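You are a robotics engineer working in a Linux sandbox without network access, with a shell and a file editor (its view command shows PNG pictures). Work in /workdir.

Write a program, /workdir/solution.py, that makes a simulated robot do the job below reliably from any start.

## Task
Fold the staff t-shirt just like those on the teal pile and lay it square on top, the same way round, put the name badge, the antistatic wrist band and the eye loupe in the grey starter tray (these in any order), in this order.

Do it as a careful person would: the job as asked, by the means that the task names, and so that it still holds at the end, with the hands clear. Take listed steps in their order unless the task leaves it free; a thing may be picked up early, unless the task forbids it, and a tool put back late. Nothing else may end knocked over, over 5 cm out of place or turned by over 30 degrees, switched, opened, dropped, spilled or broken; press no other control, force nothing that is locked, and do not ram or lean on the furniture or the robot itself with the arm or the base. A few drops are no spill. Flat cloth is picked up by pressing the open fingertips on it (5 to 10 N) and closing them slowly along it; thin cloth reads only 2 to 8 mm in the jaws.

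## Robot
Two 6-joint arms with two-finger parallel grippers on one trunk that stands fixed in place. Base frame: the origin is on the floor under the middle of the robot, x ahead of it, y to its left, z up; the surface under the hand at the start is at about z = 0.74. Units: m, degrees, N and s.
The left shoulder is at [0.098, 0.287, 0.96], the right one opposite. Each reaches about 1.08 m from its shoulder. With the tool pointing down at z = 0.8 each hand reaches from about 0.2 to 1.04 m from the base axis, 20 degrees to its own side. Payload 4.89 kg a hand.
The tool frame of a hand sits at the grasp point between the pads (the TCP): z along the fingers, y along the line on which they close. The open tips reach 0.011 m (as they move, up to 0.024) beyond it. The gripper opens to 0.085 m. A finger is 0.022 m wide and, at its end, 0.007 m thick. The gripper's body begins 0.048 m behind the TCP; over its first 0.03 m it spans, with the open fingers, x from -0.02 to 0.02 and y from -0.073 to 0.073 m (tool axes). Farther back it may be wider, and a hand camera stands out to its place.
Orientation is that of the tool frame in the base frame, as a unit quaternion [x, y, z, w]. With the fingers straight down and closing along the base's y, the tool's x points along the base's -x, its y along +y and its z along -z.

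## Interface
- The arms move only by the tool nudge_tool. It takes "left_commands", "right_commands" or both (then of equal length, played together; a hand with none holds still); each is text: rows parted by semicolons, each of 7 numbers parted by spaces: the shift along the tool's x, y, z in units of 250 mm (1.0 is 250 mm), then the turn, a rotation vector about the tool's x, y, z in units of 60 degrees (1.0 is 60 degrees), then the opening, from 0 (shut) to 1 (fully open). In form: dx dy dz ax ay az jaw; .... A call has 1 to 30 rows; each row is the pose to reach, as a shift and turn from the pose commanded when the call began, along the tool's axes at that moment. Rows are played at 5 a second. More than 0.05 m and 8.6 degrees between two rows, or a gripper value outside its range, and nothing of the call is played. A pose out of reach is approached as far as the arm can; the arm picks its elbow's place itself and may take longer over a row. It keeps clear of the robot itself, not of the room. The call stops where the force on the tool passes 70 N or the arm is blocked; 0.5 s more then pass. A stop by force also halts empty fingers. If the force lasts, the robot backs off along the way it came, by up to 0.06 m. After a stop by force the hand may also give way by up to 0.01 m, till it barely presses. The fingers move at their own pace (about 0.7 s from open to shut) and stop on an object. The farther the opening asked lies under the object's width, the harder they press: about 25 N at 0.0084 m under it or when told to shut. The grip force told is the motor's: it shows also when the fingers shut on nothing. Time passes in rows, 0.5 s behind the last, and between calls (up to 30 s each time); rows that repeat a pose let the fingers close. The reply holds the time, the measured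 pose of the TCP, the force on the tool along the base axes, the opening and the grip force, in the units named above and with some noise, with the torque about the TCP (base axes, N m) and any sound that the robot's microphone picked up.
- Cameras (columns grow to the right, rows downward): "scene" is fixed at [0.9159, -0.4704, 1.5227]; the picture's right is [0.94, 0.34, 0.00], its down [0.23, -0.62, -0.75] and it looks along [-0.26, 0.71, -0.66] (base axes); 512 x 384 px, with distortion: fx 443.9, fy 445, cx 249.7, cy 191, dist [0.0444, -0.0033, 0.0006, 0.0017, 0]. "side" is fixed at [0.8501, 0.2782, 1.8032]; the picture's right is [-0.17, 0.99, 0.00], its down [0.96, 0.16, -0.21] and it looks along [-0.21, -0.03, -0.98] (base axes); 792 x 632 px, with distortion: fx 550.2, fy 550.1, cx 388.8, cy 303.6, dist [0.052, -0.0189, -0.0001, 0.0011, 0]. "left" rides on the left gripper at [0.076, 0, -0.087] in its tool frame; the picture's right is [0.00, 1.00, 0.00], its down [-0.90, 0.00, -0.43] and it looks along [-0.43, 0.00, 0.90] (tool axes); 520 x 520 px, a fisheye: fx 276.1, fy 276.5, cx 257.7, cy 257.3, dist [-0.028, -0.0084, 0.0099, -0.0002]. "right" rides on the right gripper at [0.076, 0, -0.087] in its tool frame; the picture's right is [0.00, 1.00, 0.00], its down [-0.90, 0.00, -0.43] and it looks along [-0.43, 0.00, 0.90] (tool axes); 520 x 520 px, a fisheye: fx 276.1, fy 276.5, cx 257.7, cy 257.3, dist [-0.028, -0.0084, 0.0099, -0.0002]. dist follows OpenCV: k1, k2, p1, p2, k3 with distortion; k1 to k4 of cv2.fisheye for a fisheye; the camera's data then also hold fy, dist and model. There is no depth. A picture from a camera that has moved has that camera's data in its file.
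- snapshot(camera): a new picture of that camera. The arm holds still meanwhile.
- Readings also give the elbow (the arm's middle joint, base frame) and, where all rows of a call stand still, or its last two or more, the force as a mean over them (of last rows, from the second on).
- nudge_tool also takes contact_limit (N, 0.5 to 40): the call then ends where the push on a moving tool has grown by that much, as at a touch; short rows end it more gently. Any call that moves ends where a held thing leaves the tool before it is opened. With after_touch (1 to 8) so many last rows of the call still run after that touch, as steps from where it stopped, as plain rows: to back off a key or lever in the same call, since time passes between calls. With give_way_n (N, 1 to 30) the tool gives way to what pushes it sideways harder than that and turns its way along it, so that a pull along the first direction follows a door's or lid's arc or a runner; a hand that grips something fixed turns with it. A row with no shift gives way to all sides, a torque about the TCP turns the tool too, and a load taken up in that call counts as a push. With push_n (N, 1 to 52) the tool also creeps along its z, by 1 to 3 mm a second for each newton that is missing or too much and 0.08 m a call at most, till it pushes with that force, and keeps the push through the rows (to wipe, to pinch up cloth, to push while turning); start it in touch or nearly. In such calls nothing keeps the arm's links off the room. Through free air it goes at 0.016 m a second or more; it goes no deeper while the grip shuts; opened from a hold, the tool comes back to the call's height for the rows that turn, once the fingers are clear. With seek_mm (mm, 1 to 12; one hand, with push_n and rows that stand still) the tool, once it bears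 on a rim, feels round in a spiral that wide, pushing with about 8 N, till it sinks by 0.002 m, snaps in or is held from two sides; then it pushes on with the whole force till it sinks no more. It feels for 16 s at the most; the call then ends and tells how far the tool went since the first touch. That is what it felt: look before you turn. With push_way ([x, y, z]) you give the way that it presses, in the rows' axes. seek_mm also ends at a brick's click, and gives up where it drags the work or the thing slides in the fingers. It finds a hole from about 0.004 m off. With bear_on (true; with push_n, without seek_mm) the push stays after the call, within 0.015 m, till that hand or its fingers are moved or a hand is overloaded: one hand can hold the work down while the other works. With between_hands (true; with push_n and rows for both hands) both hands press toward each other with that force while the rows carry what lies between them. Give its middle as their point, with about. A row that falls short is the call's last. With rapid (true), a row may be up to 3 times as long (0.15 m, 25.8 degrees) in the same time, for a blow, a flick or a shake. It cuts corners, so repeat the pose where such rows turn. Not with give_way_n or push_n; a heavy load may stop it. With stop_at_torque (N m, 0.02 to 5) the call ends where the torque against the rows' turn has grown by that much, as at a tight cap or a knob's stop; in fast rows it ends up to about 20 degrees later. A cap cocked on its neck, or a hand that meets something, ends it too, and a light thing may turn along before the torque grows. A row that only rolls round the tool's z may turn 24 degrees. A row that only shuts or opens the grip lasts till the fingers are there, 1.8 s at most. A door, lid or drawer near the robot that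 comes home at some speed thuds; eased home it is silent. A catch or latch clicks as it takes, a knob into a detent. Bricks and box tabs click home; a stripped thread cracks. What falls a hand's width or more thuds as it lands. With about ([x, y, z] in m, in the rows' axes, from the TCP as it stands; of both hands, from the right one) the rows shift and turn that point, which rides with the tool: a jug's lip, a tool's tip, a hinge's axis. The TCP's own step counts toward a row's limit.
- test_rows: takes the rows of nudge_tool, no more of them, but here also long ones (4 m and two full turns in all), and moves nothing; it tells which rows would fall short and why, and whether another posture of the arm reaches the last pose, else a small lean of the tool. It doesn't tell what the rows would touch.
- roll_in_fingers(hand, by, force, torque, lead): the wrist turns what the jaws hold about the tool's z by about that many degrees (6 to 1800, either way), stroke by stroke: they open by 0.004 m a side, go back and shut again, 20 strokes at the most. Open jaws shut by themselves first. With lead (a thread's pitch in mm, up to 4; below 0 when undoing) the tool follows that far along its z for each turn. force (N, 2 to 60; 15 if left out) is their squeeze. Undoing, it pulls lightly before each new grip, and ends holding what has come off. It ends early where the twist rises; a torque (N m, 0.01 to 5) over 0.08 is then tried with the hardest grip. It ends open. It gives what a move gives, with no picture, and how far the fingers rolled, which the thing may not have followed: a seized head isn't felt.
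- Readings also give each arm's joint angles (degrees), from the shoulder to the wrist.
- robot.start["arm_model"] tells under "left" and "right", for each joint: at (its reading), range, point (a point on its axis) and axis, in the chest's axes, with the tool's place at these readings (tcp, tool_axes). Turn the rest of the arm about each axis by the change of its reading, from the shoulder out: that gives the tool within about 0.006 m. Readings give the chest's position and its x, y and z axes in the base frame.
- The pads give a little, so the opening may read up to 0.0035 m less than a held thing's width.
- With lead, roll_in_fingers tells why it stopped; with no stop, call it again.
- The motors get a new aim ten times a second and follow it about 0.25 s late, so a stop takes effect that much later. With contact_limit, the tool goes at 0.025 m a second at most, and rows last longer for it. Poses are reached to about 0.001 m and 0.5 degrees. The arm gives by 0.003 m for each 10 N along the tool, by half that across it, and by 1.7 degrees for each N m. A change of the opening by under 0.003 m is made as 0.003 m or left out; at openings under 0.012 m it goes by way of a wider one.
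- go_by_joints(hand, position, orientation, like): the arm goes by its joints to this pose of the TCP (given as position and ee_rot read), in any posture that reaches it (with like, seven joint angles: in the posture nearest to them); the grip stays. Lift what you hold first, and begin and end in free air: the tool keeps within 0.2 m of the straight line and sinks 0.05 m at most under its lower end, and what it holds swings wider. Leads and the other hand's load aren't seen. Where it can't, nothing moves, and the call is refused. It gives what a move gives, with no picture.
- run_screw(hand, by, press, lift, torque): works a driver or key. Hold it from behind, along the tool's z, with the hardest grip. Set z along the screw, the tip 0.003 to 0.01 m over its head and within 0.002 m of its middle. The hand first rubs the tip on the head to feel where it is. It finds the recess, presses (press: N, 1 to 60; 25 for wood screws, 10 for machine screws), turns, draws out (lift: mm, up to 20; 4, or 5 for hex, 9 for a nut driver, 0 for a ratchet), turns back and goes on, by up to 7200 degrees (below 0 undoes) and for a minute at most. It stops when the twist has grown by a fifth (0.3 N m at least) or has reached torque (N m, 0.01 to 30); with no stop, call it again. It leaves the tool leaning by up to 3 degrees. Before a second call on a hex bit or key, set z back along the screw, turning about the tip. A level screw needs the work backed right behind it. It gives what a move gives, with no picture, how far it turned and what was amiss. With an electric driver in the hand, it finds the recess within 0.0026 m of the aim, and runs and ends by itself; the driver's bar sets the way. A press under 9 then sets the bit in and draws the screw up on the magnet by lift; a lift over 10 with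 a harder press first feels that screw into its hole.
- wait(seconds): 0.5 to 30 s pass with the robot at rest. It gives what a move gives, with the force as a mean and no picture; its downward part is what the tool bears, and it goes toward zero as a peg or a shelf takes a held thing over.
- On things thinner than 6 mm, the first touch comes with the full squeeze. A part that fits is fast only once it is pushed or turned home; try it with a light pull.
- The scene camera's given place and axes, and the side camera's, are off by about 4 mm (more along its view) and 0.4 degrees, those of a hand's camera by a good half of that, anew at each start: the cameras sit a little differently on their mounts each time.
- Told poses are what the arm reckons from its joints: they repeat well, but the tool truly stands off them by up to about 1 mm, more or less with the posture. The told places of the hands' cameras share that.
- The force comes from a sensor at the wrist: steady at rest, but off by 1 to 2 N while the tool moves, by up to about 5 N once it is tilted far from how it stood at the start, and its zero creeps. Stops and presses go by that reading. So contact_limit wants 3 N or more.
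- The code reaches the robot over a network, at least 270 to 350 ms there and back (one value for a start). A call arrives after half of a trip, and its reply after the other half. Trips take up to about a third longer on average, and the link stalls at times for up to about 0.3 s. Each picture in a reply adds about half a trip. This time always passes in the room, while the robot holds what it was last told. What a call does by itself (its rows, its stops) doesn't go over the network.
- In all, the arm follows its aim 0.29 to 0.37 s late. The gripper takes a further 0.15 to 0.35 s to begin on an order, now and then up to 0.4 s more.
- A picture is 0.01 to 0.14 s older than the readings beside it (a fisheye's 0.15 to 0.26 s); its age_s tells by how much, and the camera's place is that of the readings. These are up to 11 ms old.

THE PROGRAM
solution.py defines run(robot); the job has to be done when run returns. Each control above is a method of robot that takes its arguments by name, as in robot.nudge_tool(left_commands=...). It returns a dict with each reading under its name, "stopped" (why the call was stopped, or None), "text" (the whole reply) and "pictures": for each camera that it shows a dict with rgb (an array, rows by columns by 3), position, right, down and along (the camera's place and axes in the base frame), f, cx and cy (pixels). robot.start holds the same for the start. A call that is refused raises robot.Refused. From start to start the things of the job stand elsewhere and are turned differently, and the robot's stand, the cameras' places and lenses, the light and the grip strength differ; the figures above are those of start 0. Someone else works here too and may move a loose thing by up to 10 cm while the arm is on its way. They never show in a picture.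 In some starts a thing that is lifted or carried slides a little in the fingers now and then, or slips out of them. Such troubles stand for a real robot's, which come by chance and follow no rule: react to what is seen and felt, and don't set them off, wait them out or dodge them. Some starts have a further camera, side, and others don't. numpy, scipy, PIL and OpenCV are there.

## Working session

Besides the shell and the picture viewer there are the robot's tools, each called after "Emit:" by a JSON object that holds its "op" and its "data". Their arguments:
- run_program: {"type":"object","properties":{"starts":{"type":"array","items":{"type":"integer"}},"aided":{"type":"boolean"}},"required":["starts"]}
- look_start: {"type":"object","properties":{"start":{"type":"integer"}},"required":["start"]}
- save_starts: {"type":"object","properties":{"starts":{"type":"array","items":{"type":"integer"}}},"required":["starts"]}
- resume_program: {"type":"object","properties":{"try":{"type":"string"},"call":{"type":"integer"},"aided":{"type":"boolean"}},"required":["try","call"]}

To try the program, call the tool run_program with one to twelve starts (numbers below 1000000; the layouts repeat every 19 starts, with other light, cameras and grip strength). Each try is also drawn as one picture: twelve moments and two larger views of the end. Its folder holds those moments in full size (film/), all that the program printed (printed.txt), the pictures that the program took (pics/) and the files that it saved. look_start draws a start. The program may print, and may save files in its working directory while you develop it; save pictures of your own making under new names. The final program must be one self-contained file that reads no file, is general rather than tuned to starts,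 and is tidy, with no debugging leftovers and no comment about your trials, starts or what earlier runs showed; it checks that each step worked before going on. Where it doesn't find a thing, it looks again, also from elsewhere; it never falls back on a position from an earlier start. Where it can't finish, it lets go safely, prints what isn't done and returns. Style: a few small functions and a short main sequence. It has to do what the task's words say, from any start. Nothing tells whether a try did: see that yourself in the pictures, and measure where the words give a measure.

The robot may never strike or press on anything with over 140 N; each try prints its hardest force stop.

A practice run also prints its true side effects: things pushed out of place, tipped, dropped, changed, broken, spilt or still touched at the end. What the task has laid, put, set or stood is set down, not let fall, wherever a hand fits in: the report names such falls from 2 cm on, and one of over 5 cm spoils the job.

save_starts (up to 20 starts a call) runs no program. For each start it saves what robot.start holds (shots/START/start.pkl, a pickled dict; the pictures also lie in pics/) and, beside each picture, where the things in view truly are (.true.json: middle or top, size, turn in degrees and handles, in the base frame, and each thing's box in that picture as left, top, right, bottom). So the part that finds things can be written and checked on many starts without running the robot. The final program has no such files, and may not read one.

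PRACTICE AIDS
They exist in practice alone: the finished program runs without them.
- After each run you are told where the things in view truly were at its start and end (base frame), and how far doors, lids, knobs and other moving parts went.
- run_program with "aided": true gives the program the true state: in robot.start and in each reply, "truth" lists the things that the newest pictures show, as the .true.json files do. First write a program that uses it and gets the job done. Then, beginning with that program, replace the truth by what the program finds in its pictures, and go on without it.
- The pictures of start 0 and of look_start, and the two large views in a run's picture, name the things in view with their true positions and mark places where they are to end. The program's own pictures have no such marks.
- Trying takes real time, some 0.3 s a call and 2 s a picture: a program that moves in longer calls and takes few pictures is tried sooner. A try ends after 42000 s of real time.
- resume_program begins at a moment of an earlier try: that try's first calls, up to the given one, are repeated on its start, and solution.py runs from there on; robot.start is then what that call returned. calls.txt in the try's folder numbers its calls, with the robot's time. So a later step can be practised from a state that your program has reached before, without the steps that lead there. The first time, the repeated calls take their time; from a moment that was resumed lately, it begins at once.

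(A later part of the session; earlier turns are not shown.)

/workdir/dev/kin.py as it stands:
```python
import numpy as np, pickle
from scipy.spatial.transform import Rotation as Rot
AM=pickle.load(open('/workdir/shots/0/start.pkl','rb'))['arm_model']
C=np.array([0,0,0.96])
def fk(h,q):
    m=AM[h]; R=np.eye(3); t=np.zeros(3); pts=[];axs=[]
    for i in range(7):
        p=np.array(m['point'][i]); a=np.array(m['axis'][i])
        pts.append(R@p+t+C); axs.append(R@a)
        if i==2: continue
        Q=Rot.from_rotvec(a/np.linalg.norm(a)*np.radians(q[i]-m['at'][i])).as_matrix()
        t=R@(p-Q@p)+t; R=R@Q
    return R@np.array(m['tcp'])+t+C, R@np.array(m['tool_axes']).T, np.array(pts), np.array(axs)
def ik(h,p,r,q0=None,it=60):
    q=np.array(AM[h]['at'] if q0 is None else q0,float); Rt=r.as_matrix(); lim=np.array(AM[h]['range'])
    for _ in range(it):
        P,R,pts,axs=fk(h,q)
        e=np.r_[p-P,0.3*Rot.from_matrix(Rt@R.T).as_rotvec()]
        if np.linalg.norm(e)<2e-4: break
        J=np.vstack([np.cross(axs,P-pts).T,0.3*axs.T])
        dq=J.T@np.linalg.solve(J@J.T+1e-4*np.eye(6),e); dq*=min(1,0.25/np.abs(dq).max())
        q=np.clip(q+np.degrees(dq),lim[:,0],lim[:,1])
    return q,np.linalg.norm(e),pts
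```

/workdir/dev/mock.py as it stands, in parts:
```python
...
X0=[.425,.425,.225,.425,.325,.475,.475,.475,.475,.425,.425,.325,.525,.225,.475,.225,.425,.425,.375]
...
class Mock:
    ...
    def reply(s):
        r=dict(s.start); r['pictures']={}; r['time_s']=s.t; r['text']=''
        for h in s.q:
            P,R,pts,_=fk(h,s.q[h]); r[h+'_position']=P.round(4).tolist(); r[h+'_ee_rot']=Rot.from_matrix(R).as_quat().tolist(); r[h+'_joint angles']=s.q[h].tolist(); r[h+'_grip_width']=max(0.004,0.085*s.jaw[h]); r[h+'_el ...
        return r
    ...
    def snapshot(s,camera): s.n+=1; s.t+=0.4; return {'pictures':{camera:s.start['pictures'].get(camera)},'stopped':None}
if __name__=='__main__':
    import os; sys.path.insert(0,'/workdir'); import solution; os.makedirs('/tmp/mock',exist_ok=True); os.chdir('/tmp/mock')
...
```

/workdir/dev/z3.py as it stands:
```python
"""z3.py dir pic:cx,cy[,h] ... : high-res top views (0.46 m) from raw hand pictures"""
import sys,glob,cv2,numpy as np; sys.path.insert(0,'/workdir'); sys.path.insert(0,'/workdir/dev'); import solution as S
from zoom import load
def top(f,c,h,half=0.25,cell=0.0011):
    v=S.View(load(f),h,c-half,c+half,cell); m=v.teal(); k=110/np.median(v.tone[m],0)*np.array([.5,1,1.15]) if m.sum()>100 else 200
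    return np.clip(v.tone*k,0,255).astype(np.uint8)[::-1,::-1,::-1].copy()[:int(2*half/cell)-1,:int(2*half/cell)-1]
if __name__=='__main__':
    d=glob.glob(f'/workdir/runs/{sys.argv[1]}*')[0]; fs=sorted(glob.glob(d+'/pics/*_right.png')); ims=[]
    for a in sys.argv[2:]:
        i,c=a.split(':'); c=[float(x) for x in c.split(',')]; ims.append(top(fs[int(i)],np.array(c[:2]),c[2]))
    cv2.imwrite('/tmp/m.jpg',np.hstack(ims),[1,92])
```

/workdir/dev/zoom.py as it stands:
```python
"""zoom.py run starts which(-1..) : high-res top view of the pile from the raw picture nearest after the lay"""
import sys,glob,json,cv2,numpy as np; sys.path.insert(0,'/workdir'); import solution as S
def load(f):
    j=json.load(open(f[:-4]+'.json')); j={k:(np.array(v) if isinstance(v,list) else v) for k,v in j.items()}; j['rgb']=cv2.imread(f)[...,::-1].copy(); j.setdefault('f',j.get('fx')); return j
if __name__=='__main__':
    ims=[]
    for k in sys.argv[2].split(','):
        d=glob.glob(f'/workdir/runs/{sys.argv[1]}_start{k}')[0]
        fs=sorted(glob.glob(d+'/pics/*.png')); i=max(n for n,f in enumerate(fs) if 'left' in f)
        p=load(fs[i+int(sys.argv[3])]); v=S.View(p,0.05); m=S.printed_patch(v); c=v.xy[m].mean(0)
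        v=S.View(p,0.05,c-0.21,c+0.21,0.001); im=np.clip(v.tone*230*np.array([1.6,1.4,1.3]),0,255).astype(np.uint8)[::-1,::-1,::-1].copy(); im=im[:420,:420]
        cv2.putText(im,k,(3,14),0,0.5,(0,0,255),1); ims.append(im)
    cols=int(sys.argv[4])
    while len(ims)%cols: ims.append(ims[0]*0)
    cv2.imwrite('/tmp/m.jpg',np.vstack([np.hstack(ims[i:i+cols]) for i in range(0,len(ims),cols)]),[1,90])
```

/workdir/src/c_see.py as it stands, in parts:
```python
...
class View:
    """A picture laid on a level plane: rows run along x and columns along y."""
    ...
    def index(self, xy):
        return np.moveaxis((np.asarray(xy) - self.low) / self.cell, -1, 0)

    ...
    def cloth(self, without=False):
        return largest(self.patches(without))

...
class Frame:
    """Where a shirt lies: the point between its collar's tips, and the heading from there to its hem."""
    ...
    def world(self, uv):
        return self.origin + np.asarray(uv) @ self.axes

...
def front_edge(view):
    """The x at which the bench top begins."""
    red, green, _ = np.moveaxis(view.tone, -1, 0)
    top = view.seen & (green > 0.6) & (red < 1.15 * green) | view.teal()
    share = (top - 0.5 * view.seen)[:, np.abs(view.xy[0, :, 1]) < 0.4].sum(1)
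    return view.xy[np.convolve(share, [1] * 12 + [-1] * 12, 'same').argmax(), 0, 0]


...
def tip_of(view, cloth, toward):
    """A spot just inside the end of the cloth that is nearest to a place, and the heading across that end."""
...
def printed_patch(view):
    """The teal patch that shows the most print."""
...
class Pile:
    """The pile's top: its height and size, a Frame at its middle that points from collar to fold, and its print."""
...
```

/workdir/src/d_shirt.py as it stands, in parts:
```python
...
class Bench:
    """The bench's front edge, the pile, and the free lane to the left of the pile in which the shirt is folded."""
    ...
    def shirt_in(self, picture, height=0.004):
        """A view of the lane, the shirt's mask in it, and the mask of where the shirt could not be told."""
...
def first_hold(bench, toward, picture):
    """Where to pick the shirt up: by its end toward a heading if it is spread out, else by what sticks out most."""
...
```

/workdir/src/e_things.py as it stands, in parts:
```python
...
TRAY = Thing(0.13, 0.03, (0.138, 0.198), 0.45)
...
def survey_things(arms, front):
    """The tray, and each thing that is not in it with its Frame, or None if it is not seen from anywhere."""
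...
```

Emit:
{"op": "run_program", "data": {"starts": [646,648,650,651,654,655,658,659,661,662,663,664]}}

```text
start 646: the program ran to its end; ended at 993 s after 259 calls; force stops 0; side effects: none; picture: runs/051_start646/film.png
truly, at the start (base frame, m): teal staff t-shirt middle [0.639, -0.113, 0.784], its own corners (two of the hem, then the upper outer ends) [[0.545, -0.114, 0.744], [0.652, -0.095, 0.742], [0.55, -0.235, 0.752], [0.575, -0.048, 0.741]], the middle of its top edge [0.748, -0.154, 0.744], 12% lying open; name badge middle [0.488, 0.315, 0.748], turned 110.0 degrees; grey starter tray inside top [0.738, 0.255, 0.744], turned -106.0 degrees; antistatic wrist band middle [0.578, 0.314, 0.749], turned -102.0 degrees; eye loupe middle [0.587, 0.391, 0.757], turned -166.0 degrees; grey starter tray middle [0.738, 0.255, 0.755], turned -106.0 degrees
truly, at the end (base frame, m): teal staff t-shirt middle [0.662, -0.633, 0.794], its own corners (two of the hem, then the upper outer ends) [[0.765, -0.52, 0.794], [0.713, -0.713, 0.814], [0.759, -0.573, 0.787], [0.7, -0.677, 0.819]], the middle of its top edge [0.842, -0.635, 0.781], 27% lying open; name badge middle [0.695, 0.213, 0.752], turned 74.0 degrees; grey starter tray inside top [0.738, 0.255, 0.744], turned -106.0 degrees; antistatic wrist band middle [0.753, 0.258, 0.753], turned -119.0 degrees; eye loupe middle [0.739, 0.319, 0.761], turned 177.0 degrees; grey starter tray middle [0.738, 0.255, 0.755], turned -106.0 degrees; folded teal t-shirt middle [0.664, -0.629, 0.769], turned -90.0 degrees; folded teal t-shirt middle [0.687, -0.633, 0.749], turned -90.0 degrees; yellow screen cloth middle [0.938, -0.684, 0.761], its own corners [[0.943, -0.575, 0.742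], [0.991, -0.655, 0.747], [0.863, -0.786, 0.741], [0.894, -0.651, 0.741]], 21% lying open
fold_onto_pile: the shirt is not folded square
fold_onto_pile: the shirt does not lie flat on its face
The job is done.

start 648: the program ran to its end; ended at 471 s after 129 calls; force stops 0; side effects: none; picture: runs/051_start648/film.png
truly, at the start (base frame, m): teal staff t-shirt middle [0.467, -0.084, 0.784], its own corners (two of the hem, then the upper outer ends) [[0.373, -0.091, 0.745], [0.478, -0.066, 0.742], [0.384, -0.211, 0.752], [0.4, -0.023, 0.741]], the middle of its top edge [0.577, -0.119, 0.744], 12% lying open; name badge middle [0.297, 0.359, 0.748], turned 175.0 degrees; grey starter tray inside top [0.562, 0.31, 0.744], turned -94.0 degrees; antistatic wrist band middle [0.375, 0.289, 0.749], turned 55.0 degrees; eye loupe middle [0.421, 0.435, 0.757], turned -71.0 degrees; grey starter tray middle [0.562, 0.31, 0.755], turned -94.0 degrees
truly, at the end (base frame, m): teal staff t-shirt middle [0.423, -0.591, 0.793], its own corners (two of the hem, then the upper outer ends) [[0.525, -0.558, 0.791], [0.529, -0.631, 0.788], [0.511, -0.555, 0.785], [0.474, -0.638, 0.799]], the middle of its top edge [0.61, -0.576, 0.781], 29% lying open; name badge middle [0.53, 0.266, 0.752], turned 86.0 degrees; grey starter tray inside top [0.562, 0.31, 0.744], turned -94.0 degrees; antistatic wrist band middle [0.579, 0.317, 0.753], turned 44.0 degrees; eye loupe middle [0.551, 0.377, 0.761], turned -76.0 degrees; grey starter tray middle [0.562, 0.31, 0.755], turned -94.0 degrees; folded teal t-shirt middle [0.448, -0.593, 0.769], turned -88.0 degrees; folded teal t-shirt middle [0.455, -0.593, 0.749], turned -90.0 degrees
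put_in_tray: the wrist band is not in the jaws
The job is done.

start 650: the program ran to its end; ended at 443 s after 121 calls; force stops 0; side effects: none; picture: runs/051_start650/film.png
truly, at the start (base frame, m): teal staff t-shirt middle [0.553, -0.156, 0.784], its own corners (two of the hem, then the upper outer ends) [[0.458, -0.149, 0.744], [0.566, -0.139, 0.742], [0.452, -0.27, 0.752], [0.495, -0.086, 0.741]], the middle of its top edge [0.657, -0.207, 0.744], 12% lying open; name badge middle [0.384, 0.349, 0.748], turned 157.0 degrees; grey starter tray inside top [0.649, 0.383, 0.744], turned -98.0 degrees; antistatic wrist band middle [0.465, 0.276, 0.749], turned -81.0 degrees; eye loupe middle [0.453, 0.423, 0.757], turned -40.0 degrees; grey starter tray middle [0.649, 0.383, 0.755], turned -98.0 degrees
truly, at the end (base frame, m): teal staff t-shirt middle [0.532, -0.623, 0.794], its own corners (two of the hem, then the upper outer ends) [[0.629, -0.59, 0.783], [0.627, -0.68, 0.792], [0.609, -0.565, 0.802], [0.604, -0.656, 0.803]], the middle of its top edge [0.72, -0.606, 0.776], 29% lying open; name badge middle [0.613, 0.34, 0.752], turned 82.0 degrees; grey starter tray inside top [0.649, 0.383, 0.744], turned -98.0 degrees; antistatic wrist band middle [0.664, 0.392, 0.753], turned -91.0 degrees; eye loupe middle [0.642, 0.452, 0.761], turned -47.0 degrees; grey starter tray middle [0.649, 0.383, 0.755], turned -98.0 degrees; folded teal t-shirt middle [0.53, -0.629, 0.769], turned -88.0 degrees; folded teal t-shirt middle [0.548, -0.63, 0.749], turned -91.0 degrees
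The job is done.

start 651: the program ran to its end; ended at 502 s after 138 calls; force stops 0; side effects: none; picture: runs/051_start651/film.png
truly, at the start (base frame, m): teal staff t-shirt middle [0.759, -0.101, 0.784], its own corners (two of the hem, then the upper outer ends) [[0.665, -0.112, 0.744], [0.769, -0.081, 0.742], [0.683, -0.232, 0.752], [0.688, -0.043, 0.741]], the middle of its top edge [0.871, -0.13, 0.744], 12% lying open; name badge middle [0.566, 0.398, 0.748], turned 125.0 degrees; grey starter tray inside top [0.788, 0.408, 0.744], turned -99.0 degrees; antistatic wrist band middle [0.612, 0.289, 0.749], turned 149.0 degrees; eye loupe middle [0.638, 0.405, 0.757], turned -84.0 degrees
truly, at the end (base frame, m): teal staff t-shirt middle [0.684, -0.649, 0.793], its own corners (two of the hem, then the upper outer ends) [[0.791, -0.596, 0.791], [0.791, -0.695, 0.794], [0.767, -0.593, 0.793], [0.74, -0.702, 0.803]], the middle of its top edge [0.867, -0.64, 0.783], 28% lying open; name badge middle [0.753, 0.356, 0.752], turned 78.0 degrees; grey starter tray inside top [0.793, 0.406, 0.744], turned -101.0 degrees; antistatic wrist band middle [0.808, 0.407, 0.753], turned 137.0 degrees; eye loupe middle [0.788, 0.466, 0.761], turned -140.0 degrees; grey starter tray middle [0.793, 0.406, 0.755], turned -101.0 degrees; folded teal t-shirt middle [0.707, -0.63, 0.769], turned -88.0 degrees; folded teal t-shirt middle [0.713, -0.631, 0.749], turned -90.0 degrees
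put_in_tray: the eye loupe is not in the jaws
put_in_tray: something is in the way of the fingers at the eye loupe
The job is done.

start 654: the program ran to its end; ended at 1495 s after 416 calls; force stops 0; side effects: none; picture: runs/051_start654/film.png
truly, at the start (base frame, m): teal staff t-shirt middle [0.698, -0.095, 0.784], its own corners (two of the hem, then the upper outer ends) [[0.604, -0.087, 0.744], [0.712, -0.079, 0.742], [0.596, -0.207, 0.752], [0.641, -0.024, 0.741]], the middle of its top edge [0.801, -0.147, 0.744], 12% lying open; name badge middle [0.548, 0.323, 0.748], turned -63.0 degrees; grey starter tray inside top [0.786, 0.256, 0.744], turned -101.0 degrees; antistatic wrist band middle [0.639, 0.311, 0.749], turned -63.0 degrees; eye loupe middle [0.618, 0.411, 0.757], turned -71.0 degrees
truly, at the end (base frame, m): teal staff t-shirt middle [0.659, -0.194, 0.752], its own corners (two of the hem, then the upper outer ends) [[0.587, -0.272, 0.749], [0.767, -0.259, 0.765], [0.612, -0.29, 0.763], [0.699, -0.257, 0.745]], the middle of its top edge [0.65, -0.422, 0.742], 34% lying open; name badge middle [0.548, 0.323, 0.748], turned -63.0 degrees; grey starter tray inside top [0.786, 0.256, 0.744], turned -101.0 degrees; antistatic wrist band middle [0.639, 0.311, 0.749], turned -63.0 degrees; eye loupe middle [0.618, 0.411, 0.757], turned -71.0 degrees; folded teal t-shirt middle [0.702, -0.634, 0.769], turned -88.0 degrees; folded teal t-shirt middle [0.708, -0.633, 0.749], turned -90.0 degrees
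fold_onto_pile: stopped in row 18 (right hand): the held thing left the tool; the commanded pose is now the measured one
fold_onto_pile: the shirt does not open out
fold_onto_pile: the shirt does not open out
fold_onto_pile: the shirt does not open out
fold_onto_pile: stopped in row 5 (left hand): the held thing left the tool; the commanded pose is now the measured one
fold_onto_pile: the shirt is not folded square
Not in place: t-shirt, name badge, wrist band, eye loupe.

start 655: the program ran to its end; ended at 494 s after 130 calls; force stops 0; side effects: none; picture: runs/051_start655/film.png
truly, at the start (base frame, m): teal staff t-shirt middle [0.691, -0.113, 0.784], its own corners (two of the hem, then the upper outer ends) [[0.597, -0.114, 0.745], [0.704, -0.095, 0.742], [0.601, -0.235, 0.752], [0.628, -0.048, 0.741]], the middle of its top edge [0.8, -0.154, 0.744], 12% lying open; name badge middle [0.488, 0.31, 0.748], turned -77.0 degrees; grey starter tray inside top [0.75, 0.308, 0.744], turned -92.0 degrees; antistatic wrist band middle [0.561, 0.288, 0.749], turned -96.0 degrees; eye loupe middle [0.617, 0.408, 0.757], turned -27.0 degrees
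truly, at the end (base frame, m): teal staff t-shirt middle [0.647, -0.628, 0.791], its own corners (two of the hem, then the upper outer ends) [[0.764, -0.588, 0.784], [0.738, -0.69, 0.795], [0.735, -0.591, 0.791], [0.702, -0.682, 0.804]], the middle of its top edge [0.84, -0.619, 0.781], 30% lying open; name badge middle [0.719, 0.263, 0.752], turned -93.0 degrees; grey starter tray inside top [0.751, 0.308, 0.744], turned -92.0 degrees; antistatic wrist band middle [0.765, 0.321, 0.753], turned -97.0 degrees; eye loupe middle [0.737, 0.376, 0.761], turned -29.0 degrees; grey starter tray middle [0.751, 0.308, 0.755], turned -92.0 degrees; folded teal t-shirt middle [0.658, -0.631, 0.769], turned -88.0 degrees; folded teal t-shirt middle [0.669, -0.633, 0.749], turned -91.0 degrees
The job is done.

start 658: the program ran to its end; ended at 595 s after 183 calls; force stops 0; side effects: none; picture: runs/051_start658/film.png
truly, at the start (base frame, m): teal staff t-shirt middle [0.754, -0.072, 0.784], its own corners (two of the hem, then the upper outer ends) [[0.66, -0.081, 0.744], [0.765, -0.052, 0.742], [0.676, -0.201, 0.752], [0.685, -0.012, 0.741]], the middle of its top edge [0.866, -0.103, 0.744], 12% lying open; name badge middle [0.598, 0.396, 0.748], turned 164.0 degrees; grey starter tray inside top [0.87, 0.359, 0.744], turned -91.0 degrees; antistatic wrist band middle [0.682, 0.286, 0.749], turned 95.0 degrees; eye loupe middle [0.686, 0.393, 0.757], turned 89.0 degrees
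truly, at the end (base frame, m): teal staff t-shirt middle [0.833, 0.099, 0.775], its own corners (two of the hem, then the upper outer ends) [[0.905, 0.118, 0.741], [0.679, 0.137, 0.743], [0.768, 0.076, 0.772], [0.885, 0.048, 0.766]], the middle of its top edge [0.856, 0.07, 0.812], 15% lying open; name badge middle [0.598, 0.396, 0.748], turned 164.0 degrees; grey starter tray inside top [0.87, 0.359, 0.744], turned -91.0 degrees; antistatic wrist band middle [0.682, 0.286, 0.749], turned 95.0 degrees; eye loupe middle [0.686, 0.393, 0.757], turned 89.0 degrees; folded teal t-shirt middle [0.75, -0.634, 0.769], turned -87.0 degrees; folded teal t-shirt middle [0.756, -0.634, 0.749], turned -90.0 degrees
fold_onto_pile: stopped in row 17 (right hand): the held thing left the tool; the commanded pose is now the measured one
fold_onto_pile: the right hand holds no cloth
fold_onto_pile: the left hand holds no cloth
fold_onto_pile: the cloth is out of reach
fold_onto_pile: the cloth is out of reach
fold_onto_pile: the cloth is out of reach
fold_onto_pile: the cloth is out of reach
fold_onto_pile: the cloth is out of reach
fold_onto_pile: the cloth is out of reach
fold_onto_pile: the cloth is out of reach
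fold_onto_pile: the cloth is out of reach
fold_onto_pile: the cloth is out of reach
Not in place: t-shirt, name badge, wrist band, eye loupe.

start 659: the program ran to its end; ended at 447 s after 122 calls; force stops 0; side effects: none; picture: runs/051_start659/film.png
truly, at the start (base frame, m): teal staff t-shirt middle [0.433, -0.145, 0.784], its own corners (two of the hem, then the upper outer ends) [[0.338, -0.138, 0.744], [0.446, -0.128, 0.742], [0.332, -0.259, 0.752], [0.375, -0.075, 0.741]], the middle of its top edge [0.537, -0.196, 0.744], 12% lying open; name badge middle [0.316, 0.31, 0.748], turned -118.0 degrees; grey starter tray inside top [0.537, 0.411, 0.744], turned -87.0 degrees; antistatic wrist band middle [0.403, 0.276, 0.749], turned -83.0 degrees; eye loupe middle [0.403, 0.391, 0.757], turned -4.0 degrees; grey starter tray middle [0.537, 0.411, 0.755], turned -87.0 degrees
truly, at the end (base frame, m): teal staff t-shirt middle [0.425, -0.608, 0.791], its own corners (two of the hem, then the upper outer ends) [[0.541, -0.588, 0.793], [0.525, -0.666, 0.787], [0.505, -0.539, 0.802], [0.473, -0.657, 0.795]], the middle of its top edge [0.613, -0.607, 0.781], 30% lying open; name badge middle [0.513, 0.361, 0.752], turned -86.0 degrees; grey starter tray inside top [0.537, 0.411, 0.744], turned -87.0 degrees; antistatic wrist band middle [0.551, 0.425, 0.753], turned -85.0 degrees; eye loupe middle [0.518, 0.478, 0.761], turned -1.0 degrees; grey starter tray middle [0.537, 0.411, 0.755], turned -87.0 degrees; folded teal t-shirt middle [0.445, -0.613, 0.769], turned -90.0 degrees; folded teal t-shirt middle [0.452, -0.617, 0.749], turned -93.0 degrees
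The job is done.

start 661: the program ran to its end; ended at 450 s after 121 calls; force stops 0; side effects: none; picture: runs/051_start661/film.png
truly, at the start (base frame, m): teal staff t-shirt middle [0.466, -0.092, 0.784], its own corners (two of the hem, then the upper outer ends) [[0.372, -0.086, 0.744], [0.48, -0.075, 0.742], [0.367, -0.208, 0.752], [0.407, -0.023, 0.741]], the middle of its top edge [0.571, -0.141, 0.744], 12% lying open; name badge middle [0.306, 0.328, 0.748], turned -43.0 degrees; grey starter tray inside top [0.552, 0.24, 0.744], turned -93.0 degrees; antistatic wrist band middle [0.401, 0.277, 0.749], turned -93.0 degrees; eye loupe middle [0.406, 0.361, 0.757], turned -103.0 degrees; grey starter tray middle [0.552, 0.24, 0.755], turned -93.0 degrees
truly, at the end (base frame, m): teal staff t-shirt middle [0.425, -0.607, 0.792], its own corners (two of the hem, then the upper outer ends) [[0.534, -0.566, 0.792], [0.536, -0.691, 0.788], [0.491, -0.581, 0.789], [0.489, -0.656, 0.797]], the middle of its top edge [0.613, -0.619, 0.781], 29% lying open; name badge middle [0.518, 0.191, 0.752], turned -94.0 degrees; grey starter tray inside top [0.552, 0.24, 0.744], turned -93.0 degrees; antistatic wrist band middle [0.565, 0.247, 0.753], turned -95.0 degrees; eye loupe middle [0.539, 0.302, 0.761], turned -106.0 degrees; grey starter tray middle [0.552, 0.24, 0.755], turned -93.0 degrees; folded teal t-shirt middle [0.443, -0.601, 0.769], turned -89.0 degrees; folded teal t-shirt middle [0.45, -0.602, 0.749], turned -91.0 degrees
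The job is done.

start 662: the program ran to its end; ended at 954 s after 263 calls; force stops 0; side effects: none; picture: runs/051_start662/film.png
truly, at the start (base frame, m): teal staff t-shirt middle [0.695, -0.047, 0.784], its own corners (two of the hem, then the upper outer ends) [[0.6, -0.052, 0.744], [0.706, -0.029, 0.742], [0.61, -0.173, 0.752], [0.628, 0.015, 0.741]], the middle of its top edge [0.804, -0.083, 0.744], 12% lying open; name badge middle [0.483, 0.317, 0.748], turned -4.0 degrees; grey starter tray inside top [0.723, 0.35, 0.744], turned -84.0 degrees; antistatic wrist band middle [0.579, 0.31, 0.749], turned -173.0 degrees; eye loupe middle [0.588, 0.395, 0.757], turned 154.0 degrees
truly, at the end (base frame, m): teal staff t-shirt middle [0.668, -0.622, 0.792], its own corners (two of the hem, then the upper outer ends) [[0.763, -0.595, 0.786], [0.78, -0.699, 0.788], [0.737, -0.602, 0.788], [0.709, -0.66, 0.8]], the middle of its top edge [0.849, -0.604, 0.783], 28% lying open; name badge middle [0.698, 0.297, 0.752], turned -84.0 degrees; grey starter tray inside top [0.723, 0.35, 0.744], turned -84.0 degrees; antistatic wrist band middle [0.734, 0.362, 0.753], turned -167.0 degrees; eye loupe middle [0.699, 0.411, 0.761], turned 160.0 degrees; grey starter tray middle [0.723, 0.35, 0.755], turned -84.0 degrees; folded teal t-shirt middle [0.669, -0.621, 0.769], turned -87.0 degrees; folded teal t-shirt middle [0.689, -0.621, 0.749], turned -88.0 degrees; yellow screen cloth middle [0.937, -0.683, 0.76], its own corners [[0.945, -0.571, 0.741], [0.991, -0.653, 0.748], [0.863, -0.786, 0.741], [0.889, -0.653, 0.741]], 21% lying open
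fold_onto_pile: stopped in row 21 (right hand): the held thing left the tool; the commanded pose is now the measured one
fold_onto_pile: stopped in row 4 (left hand): the held thing left the tool; the commanded pose is now the measured one
fold_onto_pile: the right hand holds no cloth
fold_onto_pile: the right hand holds no cloth
fold_onto_pile: stopped in row 7 (right hand): the held thing left the tool; the commanded pose is now the measured one
fold_onto_pile: the right hand holds no cloth
fold_onto_pile: stopped in row 26 (right hand): the held thing left the tool; the commanded pose is now the measured one
The job is done.

start 663: the program ran to its end; ended at 918 s after 243 calls; force stops 0; side effects: none; picture: runs/051_start663/film.png
truly, at the start (base frame, m): teal staff t-shirt middle [0.682, -0.116, 0.784], its own corners (two of the hem, then the upper outer ends) [[0.589, -0.106, 0.744], [0.696, -0.1, 0.742], [0.578, -0.227, 0.752], [0.627, -0.044, 0.741]], the middle of its top edge [0.785, -0.17, 0.744], 12% lying open; name badge middle [0.497, 0.373, 0.748], turned -125.0 degrees; grey starter tray inside top [0.728, 0.304, 0.744], turned -70.0 degrees; antistatic wrist band middle [0.576, 0.325, 0.749], turned -95.0 degrees; eye loupe middle [0.556, 0.475, 0.757], turned 119.0 degrees
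truly, at the end (base frame, m): teal staff t-shirt middle [0.646, -0.572, 0.793], its own corners (two of the hem, then the upper outer ends) [[0.756, -0.51, 0.791], [0.726, -0.623, 0.792], [0.734, -0.513, 0.792], [0.692, -0.614, 0.8]], the middle of its top edge [0.839, -0.56, 0.781], 29% lying open; name badge middle [0.717, 0.247, 0.752], turned -70.0 degrees; grey starter tray inside top [0.728, 0.304, 0.744], turned -70.0 degrees; antistatic wrist band middle [0.737, 0.317, 0.753], turned -76.0 degrees; eye loupe middle [0.691, 0.357, 0.761], turned 140.0 degrees; grey starter tray middle [0.728, 0.304, 0.755], turned -70.0 degrees; folded teal t-shirt middle [0.672, -0.557, 0.769], turned -87.0 degrees; folded teal t-shirt middle [0.68, -0.557, 0.749], turned -88.0 degrees
fold_onto_pile: the shirt does not lie square on the pile
put_in_tray: the wrist band is not in the jaws
The job is done.

start 664: the program ran to its end; ended at 526 s after 146 calls; force stops 0; side effects: none; picture: runs/051_start664/film.png
truly, at the start (base frame, m): teal staff t-shirt middle [0.562, -0.065, 0.784], its own corners (two of the hem, then the upper outer ends) [[0.468, -0.062, 0.745], [0.575, -0.047, 0.742], [0.467, -0.183, 0.752], [0.501, 0.003, 0.741]], the middle of its top edge [0.669, -0.11, 0.744], 12% lying open; name badge middle [0.441, 0.39, 0.748], turned 127.0 degrees; grey starter tray inside top [0.679, 0.367, 0.744], turned -104.0 degrees; antistatic wrist band middle [0.527, 0.335, 0.749], turned -82.0 degrees; eye loupe middle [0.486, 0.489, 0.757], turned -65.0 degrees
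truly, at the end (base frame, m): teal staff t-shirt middle [0.578, -0.519, 0.791], its own corners (two of the hem, then the upper outer ends) [[0.691, -0.506, 0.79], [0.67, -0.597, 0.791], [0.655, -0.467, 0.79], [0.635, -0.546, 0.801]], the middle of its top edge [0.76, -0.507, 0.781], 29% lying open; name badge middle [0.636, 0.325, 0.752], turned 76.0 degrees; grey starter tray inside top [0.679, 0.367, 0.744], turned -104.0 degrees; antistatic wrist band middle [0.691, 0.37, 0.753], turned -97.0 degrees; eye loupe middle [0.676, 0.431, 0.761], turned -79.0 degrees; grey starter tray middle [0.679, 0.367, 0.755], turned -104.0 degrees; folded teal t-shirt middle [0.598, -0.532, 0.769], turned -86.0 degrees; folded teal t-shirt middle [0.604, -0.532, 0.749], turned -89.0 degrees
The job is done.
```

```bash
cd /workdir; ls -ld --time-style=full-iso runs/051_*; mkdir -p keep; for d in runs/051_*; do mkdir -p keep/$(basename $d); cp -r $d/pics keep/$(basename $d)/; done; du -sh keep; ls runs/051_start650 runs/051_start650/pics runs/051_start650/film; head -30 runs/051_start650/calls.txt
```

```text
drwxr-xr-x 4 agent agent 4096 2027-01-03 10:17:49.988037670 +0000 runs/051_start646
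drwxr-xr-x 4 agent agent 4096 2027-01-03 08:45:35.231804223 +0000 runs/051_start648
drwxr-xr-x 4 agent agent 4096 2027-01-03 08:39:50.327789675 +0000 runs/051_start650
drwxr-xr-x 4 agent agent 4096 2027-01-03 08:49:26.775813989 +0000 runs/051_start651
drwxr-xr-x 4 agent agent 4096 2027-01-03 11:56:56.432288481 +0000 runs/051_start654
drwxr-xr-x 4 agent agent 4096 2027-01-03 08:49:55.991815221 +0000 runs/051_start655
drwxr-xr-x 4 agent agent 4096 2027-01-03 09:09:34.467864927 +0000 runs/051_start658
drwxr-xr-x 4 agent agent 4096 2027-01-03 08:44:53.951802482 +0000 runs/051_start659
drwxr-xr-x 4 agent agent 4096 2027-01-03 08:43:09.167798062 +0000 runs/051_start661
drwxr-xr-x 4 agent agent 4096 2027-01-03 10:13:17.048026158 +0000 runs/051_start662
drwxr-xr-x 4 agent agent 4096 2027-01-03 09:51:08.263970112 +0000 runs/051_start663
drwxr-xr-x 4 agent agent 4096 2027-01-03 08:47:54.527810098 +0000 runs/051_start664
172M	keep
runs/051_start650:
calls.txt
film
film.png
pics
printed.txt
solution.py

runs/051_start650/film:
00_0s.png
01_21s.png
02_47s.png
03_70s.png
04_98s.png
05_121s.png
06_154s.png
07_191s.png
08_260s.png
09_314s.png
10_392s.png
11_443s.png

runs/051_start650/pics:
000_left.json
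000_left.png
000_right.json
000_right.png
000_scene.json
000_scene.png
000_side.json
000_side.png
002_right.json
002_right.png
005_left.json
005_left.png
008_right.json
008_right.png
013_right.json
013_right.png
021_right.json
021_right.png
023_right.json
023_right.png
031_left.json
031_left.png
043_right.json
043_right.png
055_left.json
055_left.png
064_right.json
064_right.png
072_right.json
072_right.png
082_right.json
082_right.png
091_right.json
091_right.png
098_right.json
098_right.png
108_right.json
108_right.png
115_right.json
115_right.png
122_right.json
122_right.png
124_left.json
124_left.png
126_left.json
126_left.png
135_left.json
135_left.png
138_left.json
138_left.png
147_left.json
147_left.png
149_left.json
149_left.png
158_left.json
158_left.png
1 2.9 s nudge_tool
2 3.2 s snapshot
3 6.2 s nudge_tool
4 6.5 s snapshot
5 11.8 s nudge_tool
6 12.2 s snapshot
7 16.4 s nudge_tool
8 21.3 s nudge_tool
9 24.3 s nudge_tool
10 24.7 s snapshot
11 28.9 s nudge_tool
12 35.5 s nudge_tool
13 37.4 s nudge_tool
14 41.2 s nudge_tool
15 41.6 s snapshot
16 46.1 s nudge_tool
17 46.6 s snapshot
18 51.0 s nudge_tool
19 55.8 s nudge_tool
20 61.4 s nudge_tool
21 65.3 s nudge_tool
22 65.6 s snapshot
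23 69.6 s nudge_tool
24 73.2 s nudge_tool
25 77.2 s nudge_tool
26 81.8 s nudge_tool
27 85.7 s nudge_tool
28 88.7 s nudge_tool
29 92.3 s nudge_tool
30 92.7 s snapshot
```

```bash
cd /workdir; cat > dev/fin.py <<'EOF'
"""fin.py run k... : top views of the pile in the last right-hand picture"""
import sys,glob,cv2,numpy as np; sys.path.insert(0,'/workdir'); sys.path.insert(0,'/workdir/dev'); import solution as S
from zoom import load
from z3 import top
ims=[]
for k in sys.argv[2:]:
    f=sorted(glob.glob(f'/workdir/keep/{sys.argv[1]}_start{k}/pics/*_right.png'))[-1]; p=load(f)
    v=S.View(p,0.05); m=S.printed_patch(v); c=v.xy[m].mean(0)
    im=top(f,c,0.05,0.22,0.0012); cv2.putText(im,k,(3,14),0,0.5,(0,0,255),1); ims.append(im)
while len(ims)%4: ims.append(ims[0]*0)
cv2.imwrite('/tmp/m.jpg',np.vstack([np.hstack(ims[i:i+4]) for i in range(0,len(ims),4)]),[1,90])
EOF
python3 dev/fin.py 051 646 648 650 651 655 659 661 662 663 664
```

```text
(no output)
```

View /tmp/m.jpg

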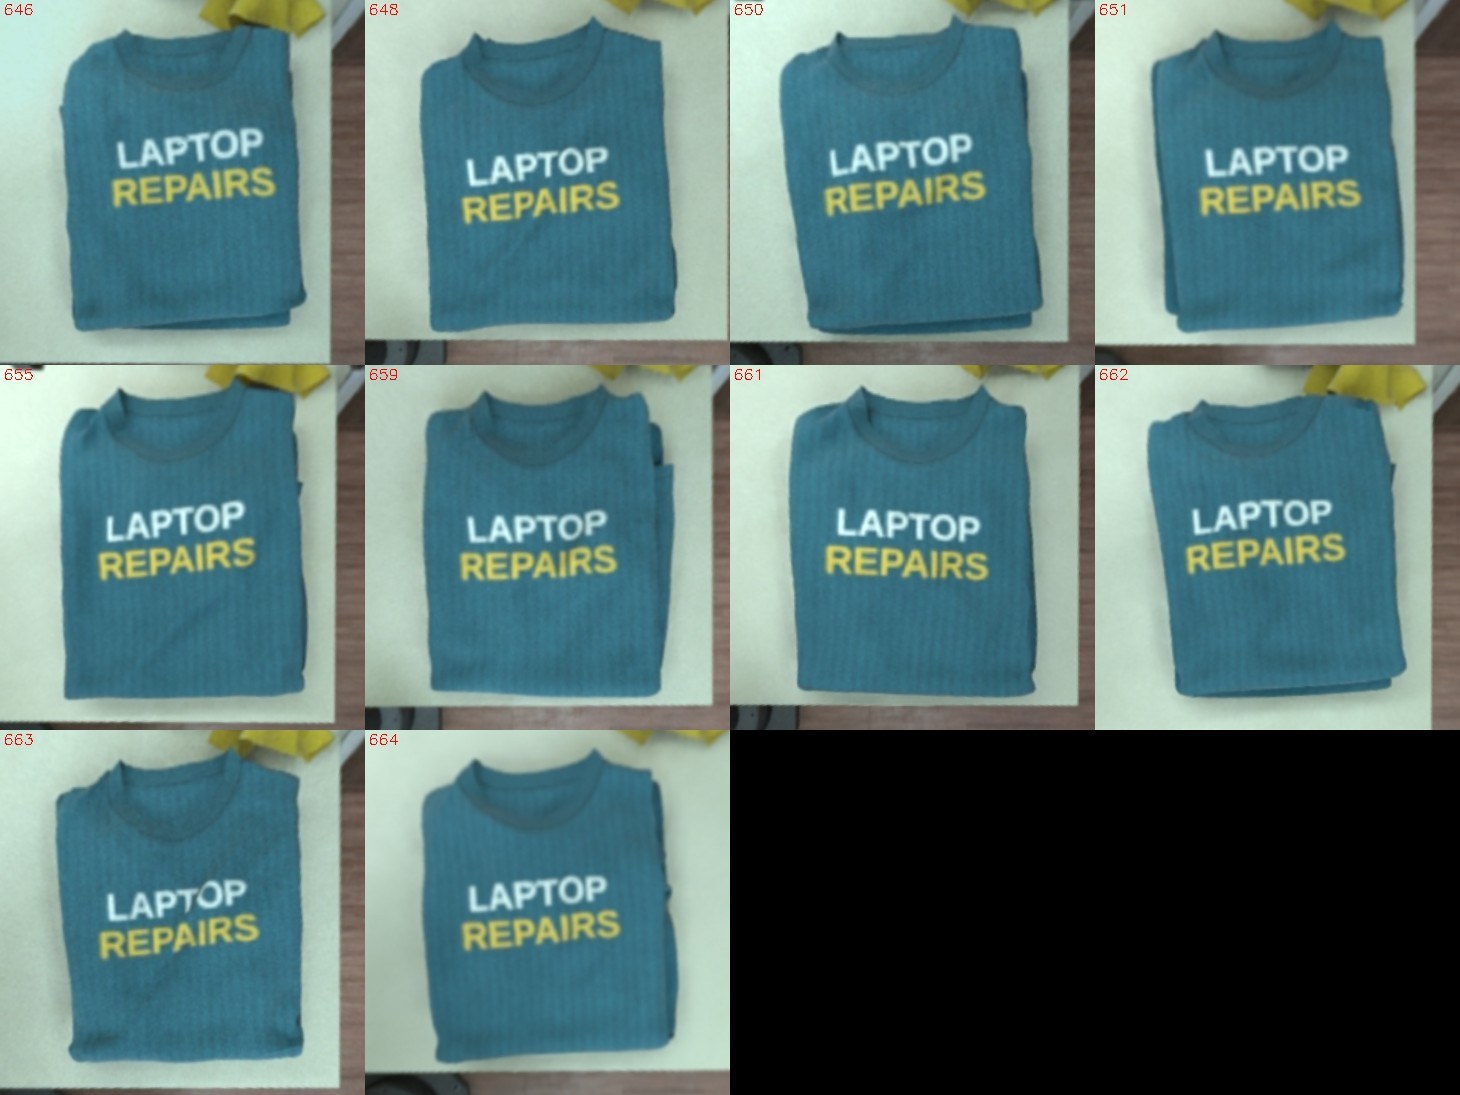

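View /workdir/runs/051_start646/film.png

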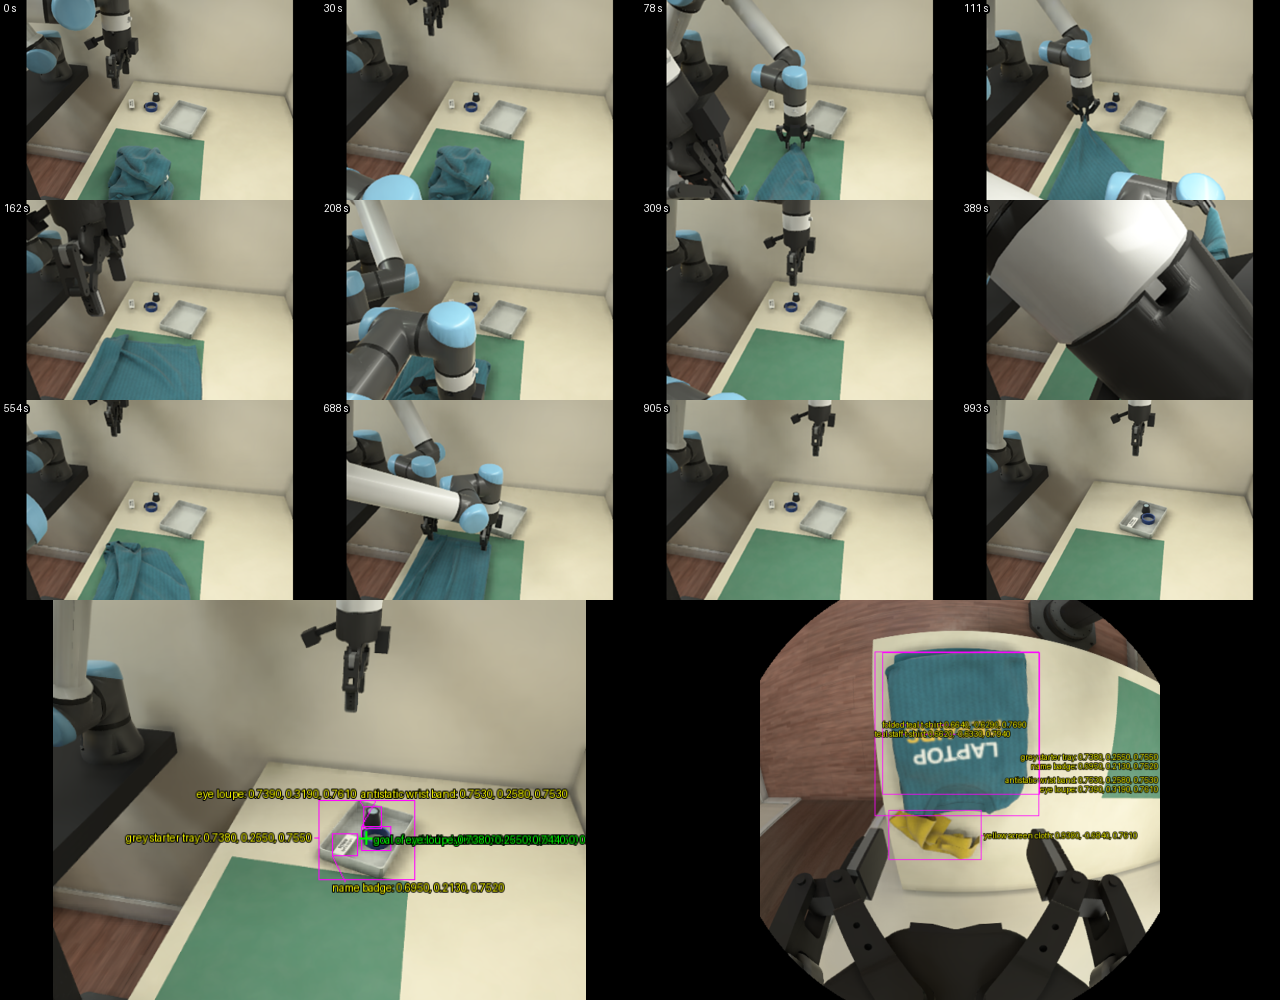

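```bash
cd /workdir; cat > dev/seq.py <<'EOF'
"""seq.py run k first last [cols scale]: lane views of a try's hand pictures"""
import sys,glob,cv2,numpy as np; sys.path.insert(0,'/workdir'); sys.path.insert(0,'/workdir/dev'); import solution as S
from zoom import load
from mock import X0
def pics(run,k):
    return [f for f in sorted(glob.glob(f'/workdir/keep/{run}_start{k}/pics/*.png'),key=lambda f:int(f.split('/')[-1].split('_')[0])) if not f.split('/')[-1].startswith('000')]
def kind(p,f):
    z=p['position'][2]
    if 'left' in f: return 'trail' if 1.1<z<1.145 else 'corner' if z<1.05 else 'things'
    return 'heap' if z>1.355 else 'pile' if abs(z-1.211)<0.006 else 'r%.3f'%z
def bench(run,k):
    F=pics(run,k); b=S.Bench.__new__(S.Bench); b.front=S.front_edge(S.View(load(F[0]),0)); b.near=max(b.front+.055,.38)
    class A:
        def look(s,*a): return load(F[1])
    tray,things=S.survey_things(A(),b.front)
    edges=[tray.world(np.multiply(S.TRAY.mark,(side,-1))/2)[1] for side in (-1,1)]
    b.left=min(0.252,*edges,*[f.origin[1]-0.035 for f in things.values() if f])-0.015
    b.pile=S.Pile(load(F[3]),0.038); lack=b.pile.home.origin[1]+b.pile.size[0]/2+0.747-b.left
    b.aside=b.pile.home.origin-[0,np.clip(lack,0,0.14)]; b.pile.frame=S.Frame(b.aside,b.pile.home.down)
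    return b
def crop(view,x0,label,sc,mask=None,points=(),lines=()):
    im=np.clip(view.tone*200,0,255).astype(np.uint8)[...,::-1].copy(); im[~view.seen]//=2
    px=lambda xy:np.rint(np.moveaxis(view.index(xy),0,-1)[...,::-1]).astype(np.int32)
    for line in lines: cv2.polylines(im,[px(np.array(line))],False,(0,0,255),2)
    for p,col in zip(points,((255,0,255),(0,0,255),(0,255,255),(255,255,255))*9): cv2.circle(im,tuple(int(v) for v in px(np.array(p[:2]))),7,col,-1)
    im=im[::-1,::-1]; r=int((1.35-x0-0.7)/0.002); im=im[r:r+375,int((0.62-.35)/0.002):int((0.62+.7)/0.002)]
    im=cv2.resize(im,None,fx=sc,fy=sc,interpolation=cv2.INTER_AREA); cv2.putText(im,label,(3,12),0,0.42,(0,0,255),1); return im
def sheet(ims,cols):
    while len(ims)%cols: ims.append(ims[0]*0)
    cv2.imwrite('/tmp/m.jpg',np.vstack([np.hstack(ims[i:i+cols]) for i in range(0,len(ims),cols)]),[1,88])
if __name__=='__main__':
    run,k,a,z=sys.argv[1],int(sys.argv[2]),int(sys.argv[3]),int(sys.argv[4]); cols=int(sys.argv[5]); sc=float(sys.argv[6]); b=bench(run,k); print(b.front,b.left); ims=[]
    for i,f in list(enumerate(pics(run,k)))[a:z]:
        p=load(f); t=kind(p,f); view,cloth,_=b.shirt_in(p); pts=[]
        try:
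            if t=='heap': pts=[S.first_hold(b,-15,p)[0]]; t+=' %.2f'%(cloth.sum()*4e-6)
            if t=='trail': pts=[S.tip_of(view,cloth,(.7,9))[0]]
        except S.Trouble: pass
        ims.append(crop(view,X0[k%19],f'{i} {t}',sc,points=pts))
    sheet(ims,cols)
EOF
python3 dev/seq.py 051 654 5 65 9 0.36
```

```text
0.4820000000000003 0.12981748086092815
```

View /tmp/m.jpg

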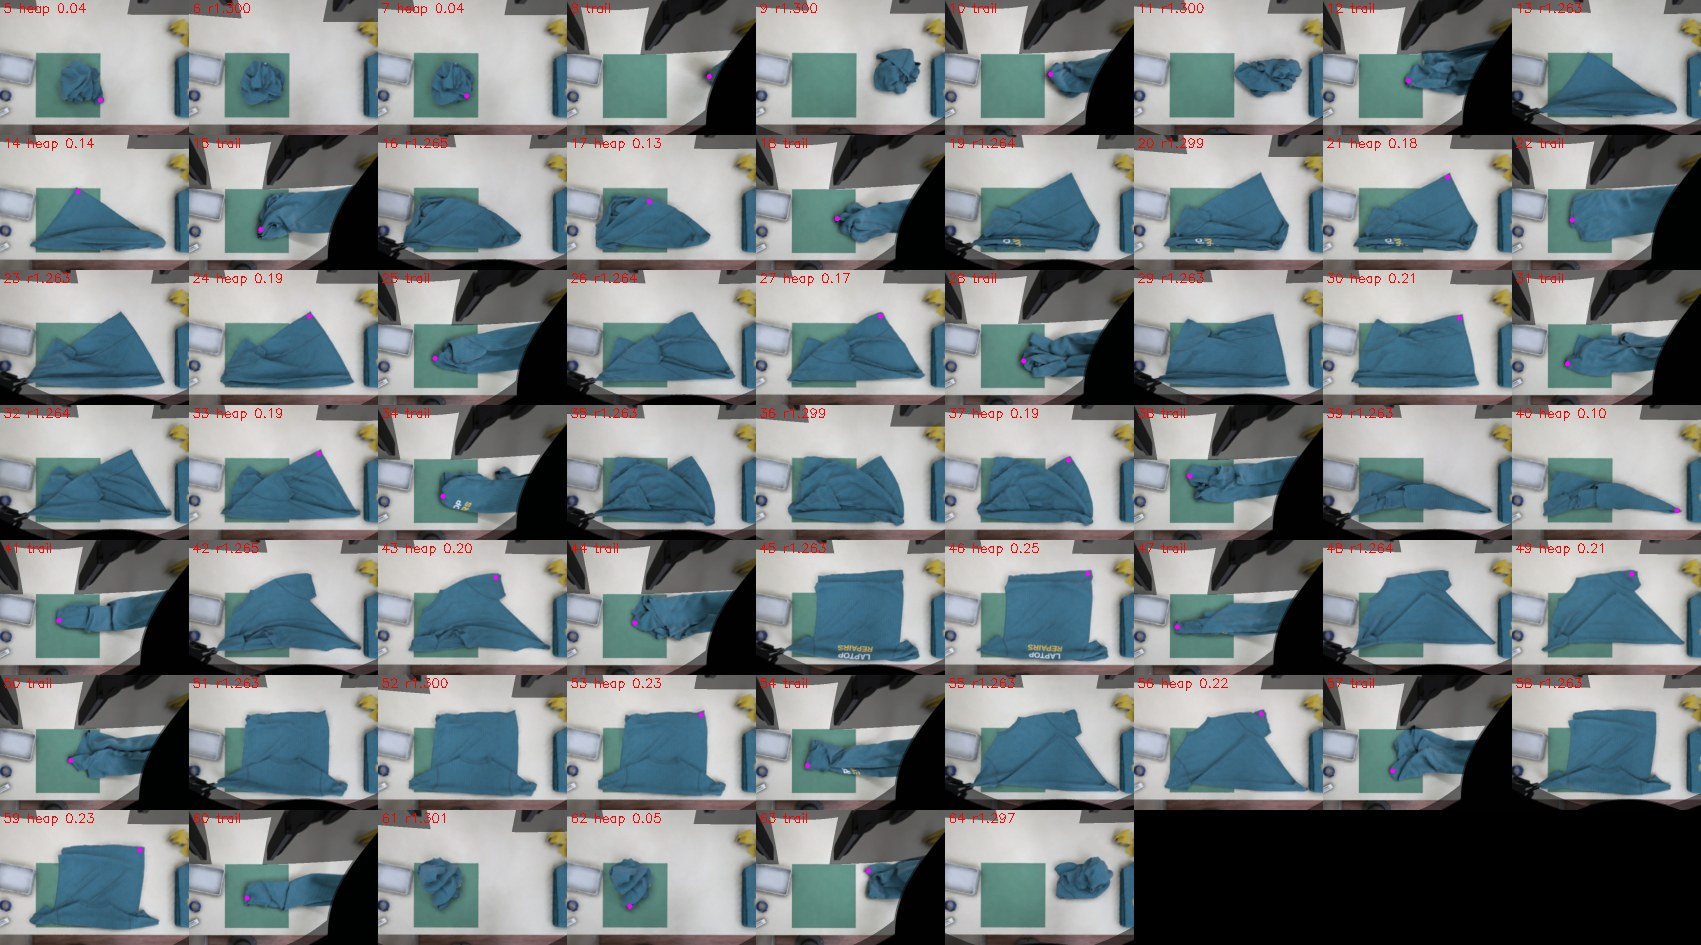

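```bash
cd /workdir; python3 dev/seq.py 051 654 65 100 9 0.36; cp /tmp/m.jpg /tmp/a.jpg; python3 dev/seq.py 051 658 4 31 9 0.36; cp /tmp/m.jpg /tmp/b.jpg; python3 -c "
import cv2,numpy as np
cv2.imwrite('/tmp/m.jpg',np.vstack([cv2.imread('/tmp/a.jpg'),cv2.imread('/tmp/b.jpg')]))"
```

```text
0.4820000000000003 0.12981748086092815
0.5300000000000004 0.23300000000000032
```

View /tmp/m.jpg

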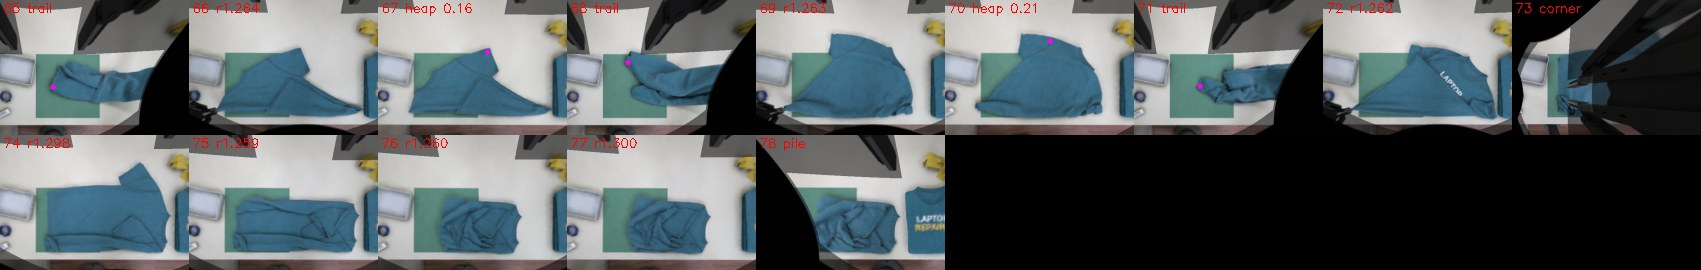

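```bash
cd /workdir; python3 dev/seq.py 051 662 4 40 9 0.36; cp /tmp/m.jpg /tmp/a.jpg; python3 dev/seq.py 051 646 5 32 9 0.36; cp /tmp/m.jpg /tmp/b.jpg;  python3 dev/seq.py 051 663 12 30 9 0.36; cp /tmp/m.jpg /tmp/c.jpg; python3 -c "
import cv2,numpy as np
cv2.imwrite('/tmp/n.jpg',np.vstack([cv2.imread('/tmp/%s.jpg'%c) for c in 'abc']))"
```

```text
0.4320000000000003 0.22732986839307323
0.42600000000000027 0.12281611455073378
0.4320000000000003 0.16837104065272424
```

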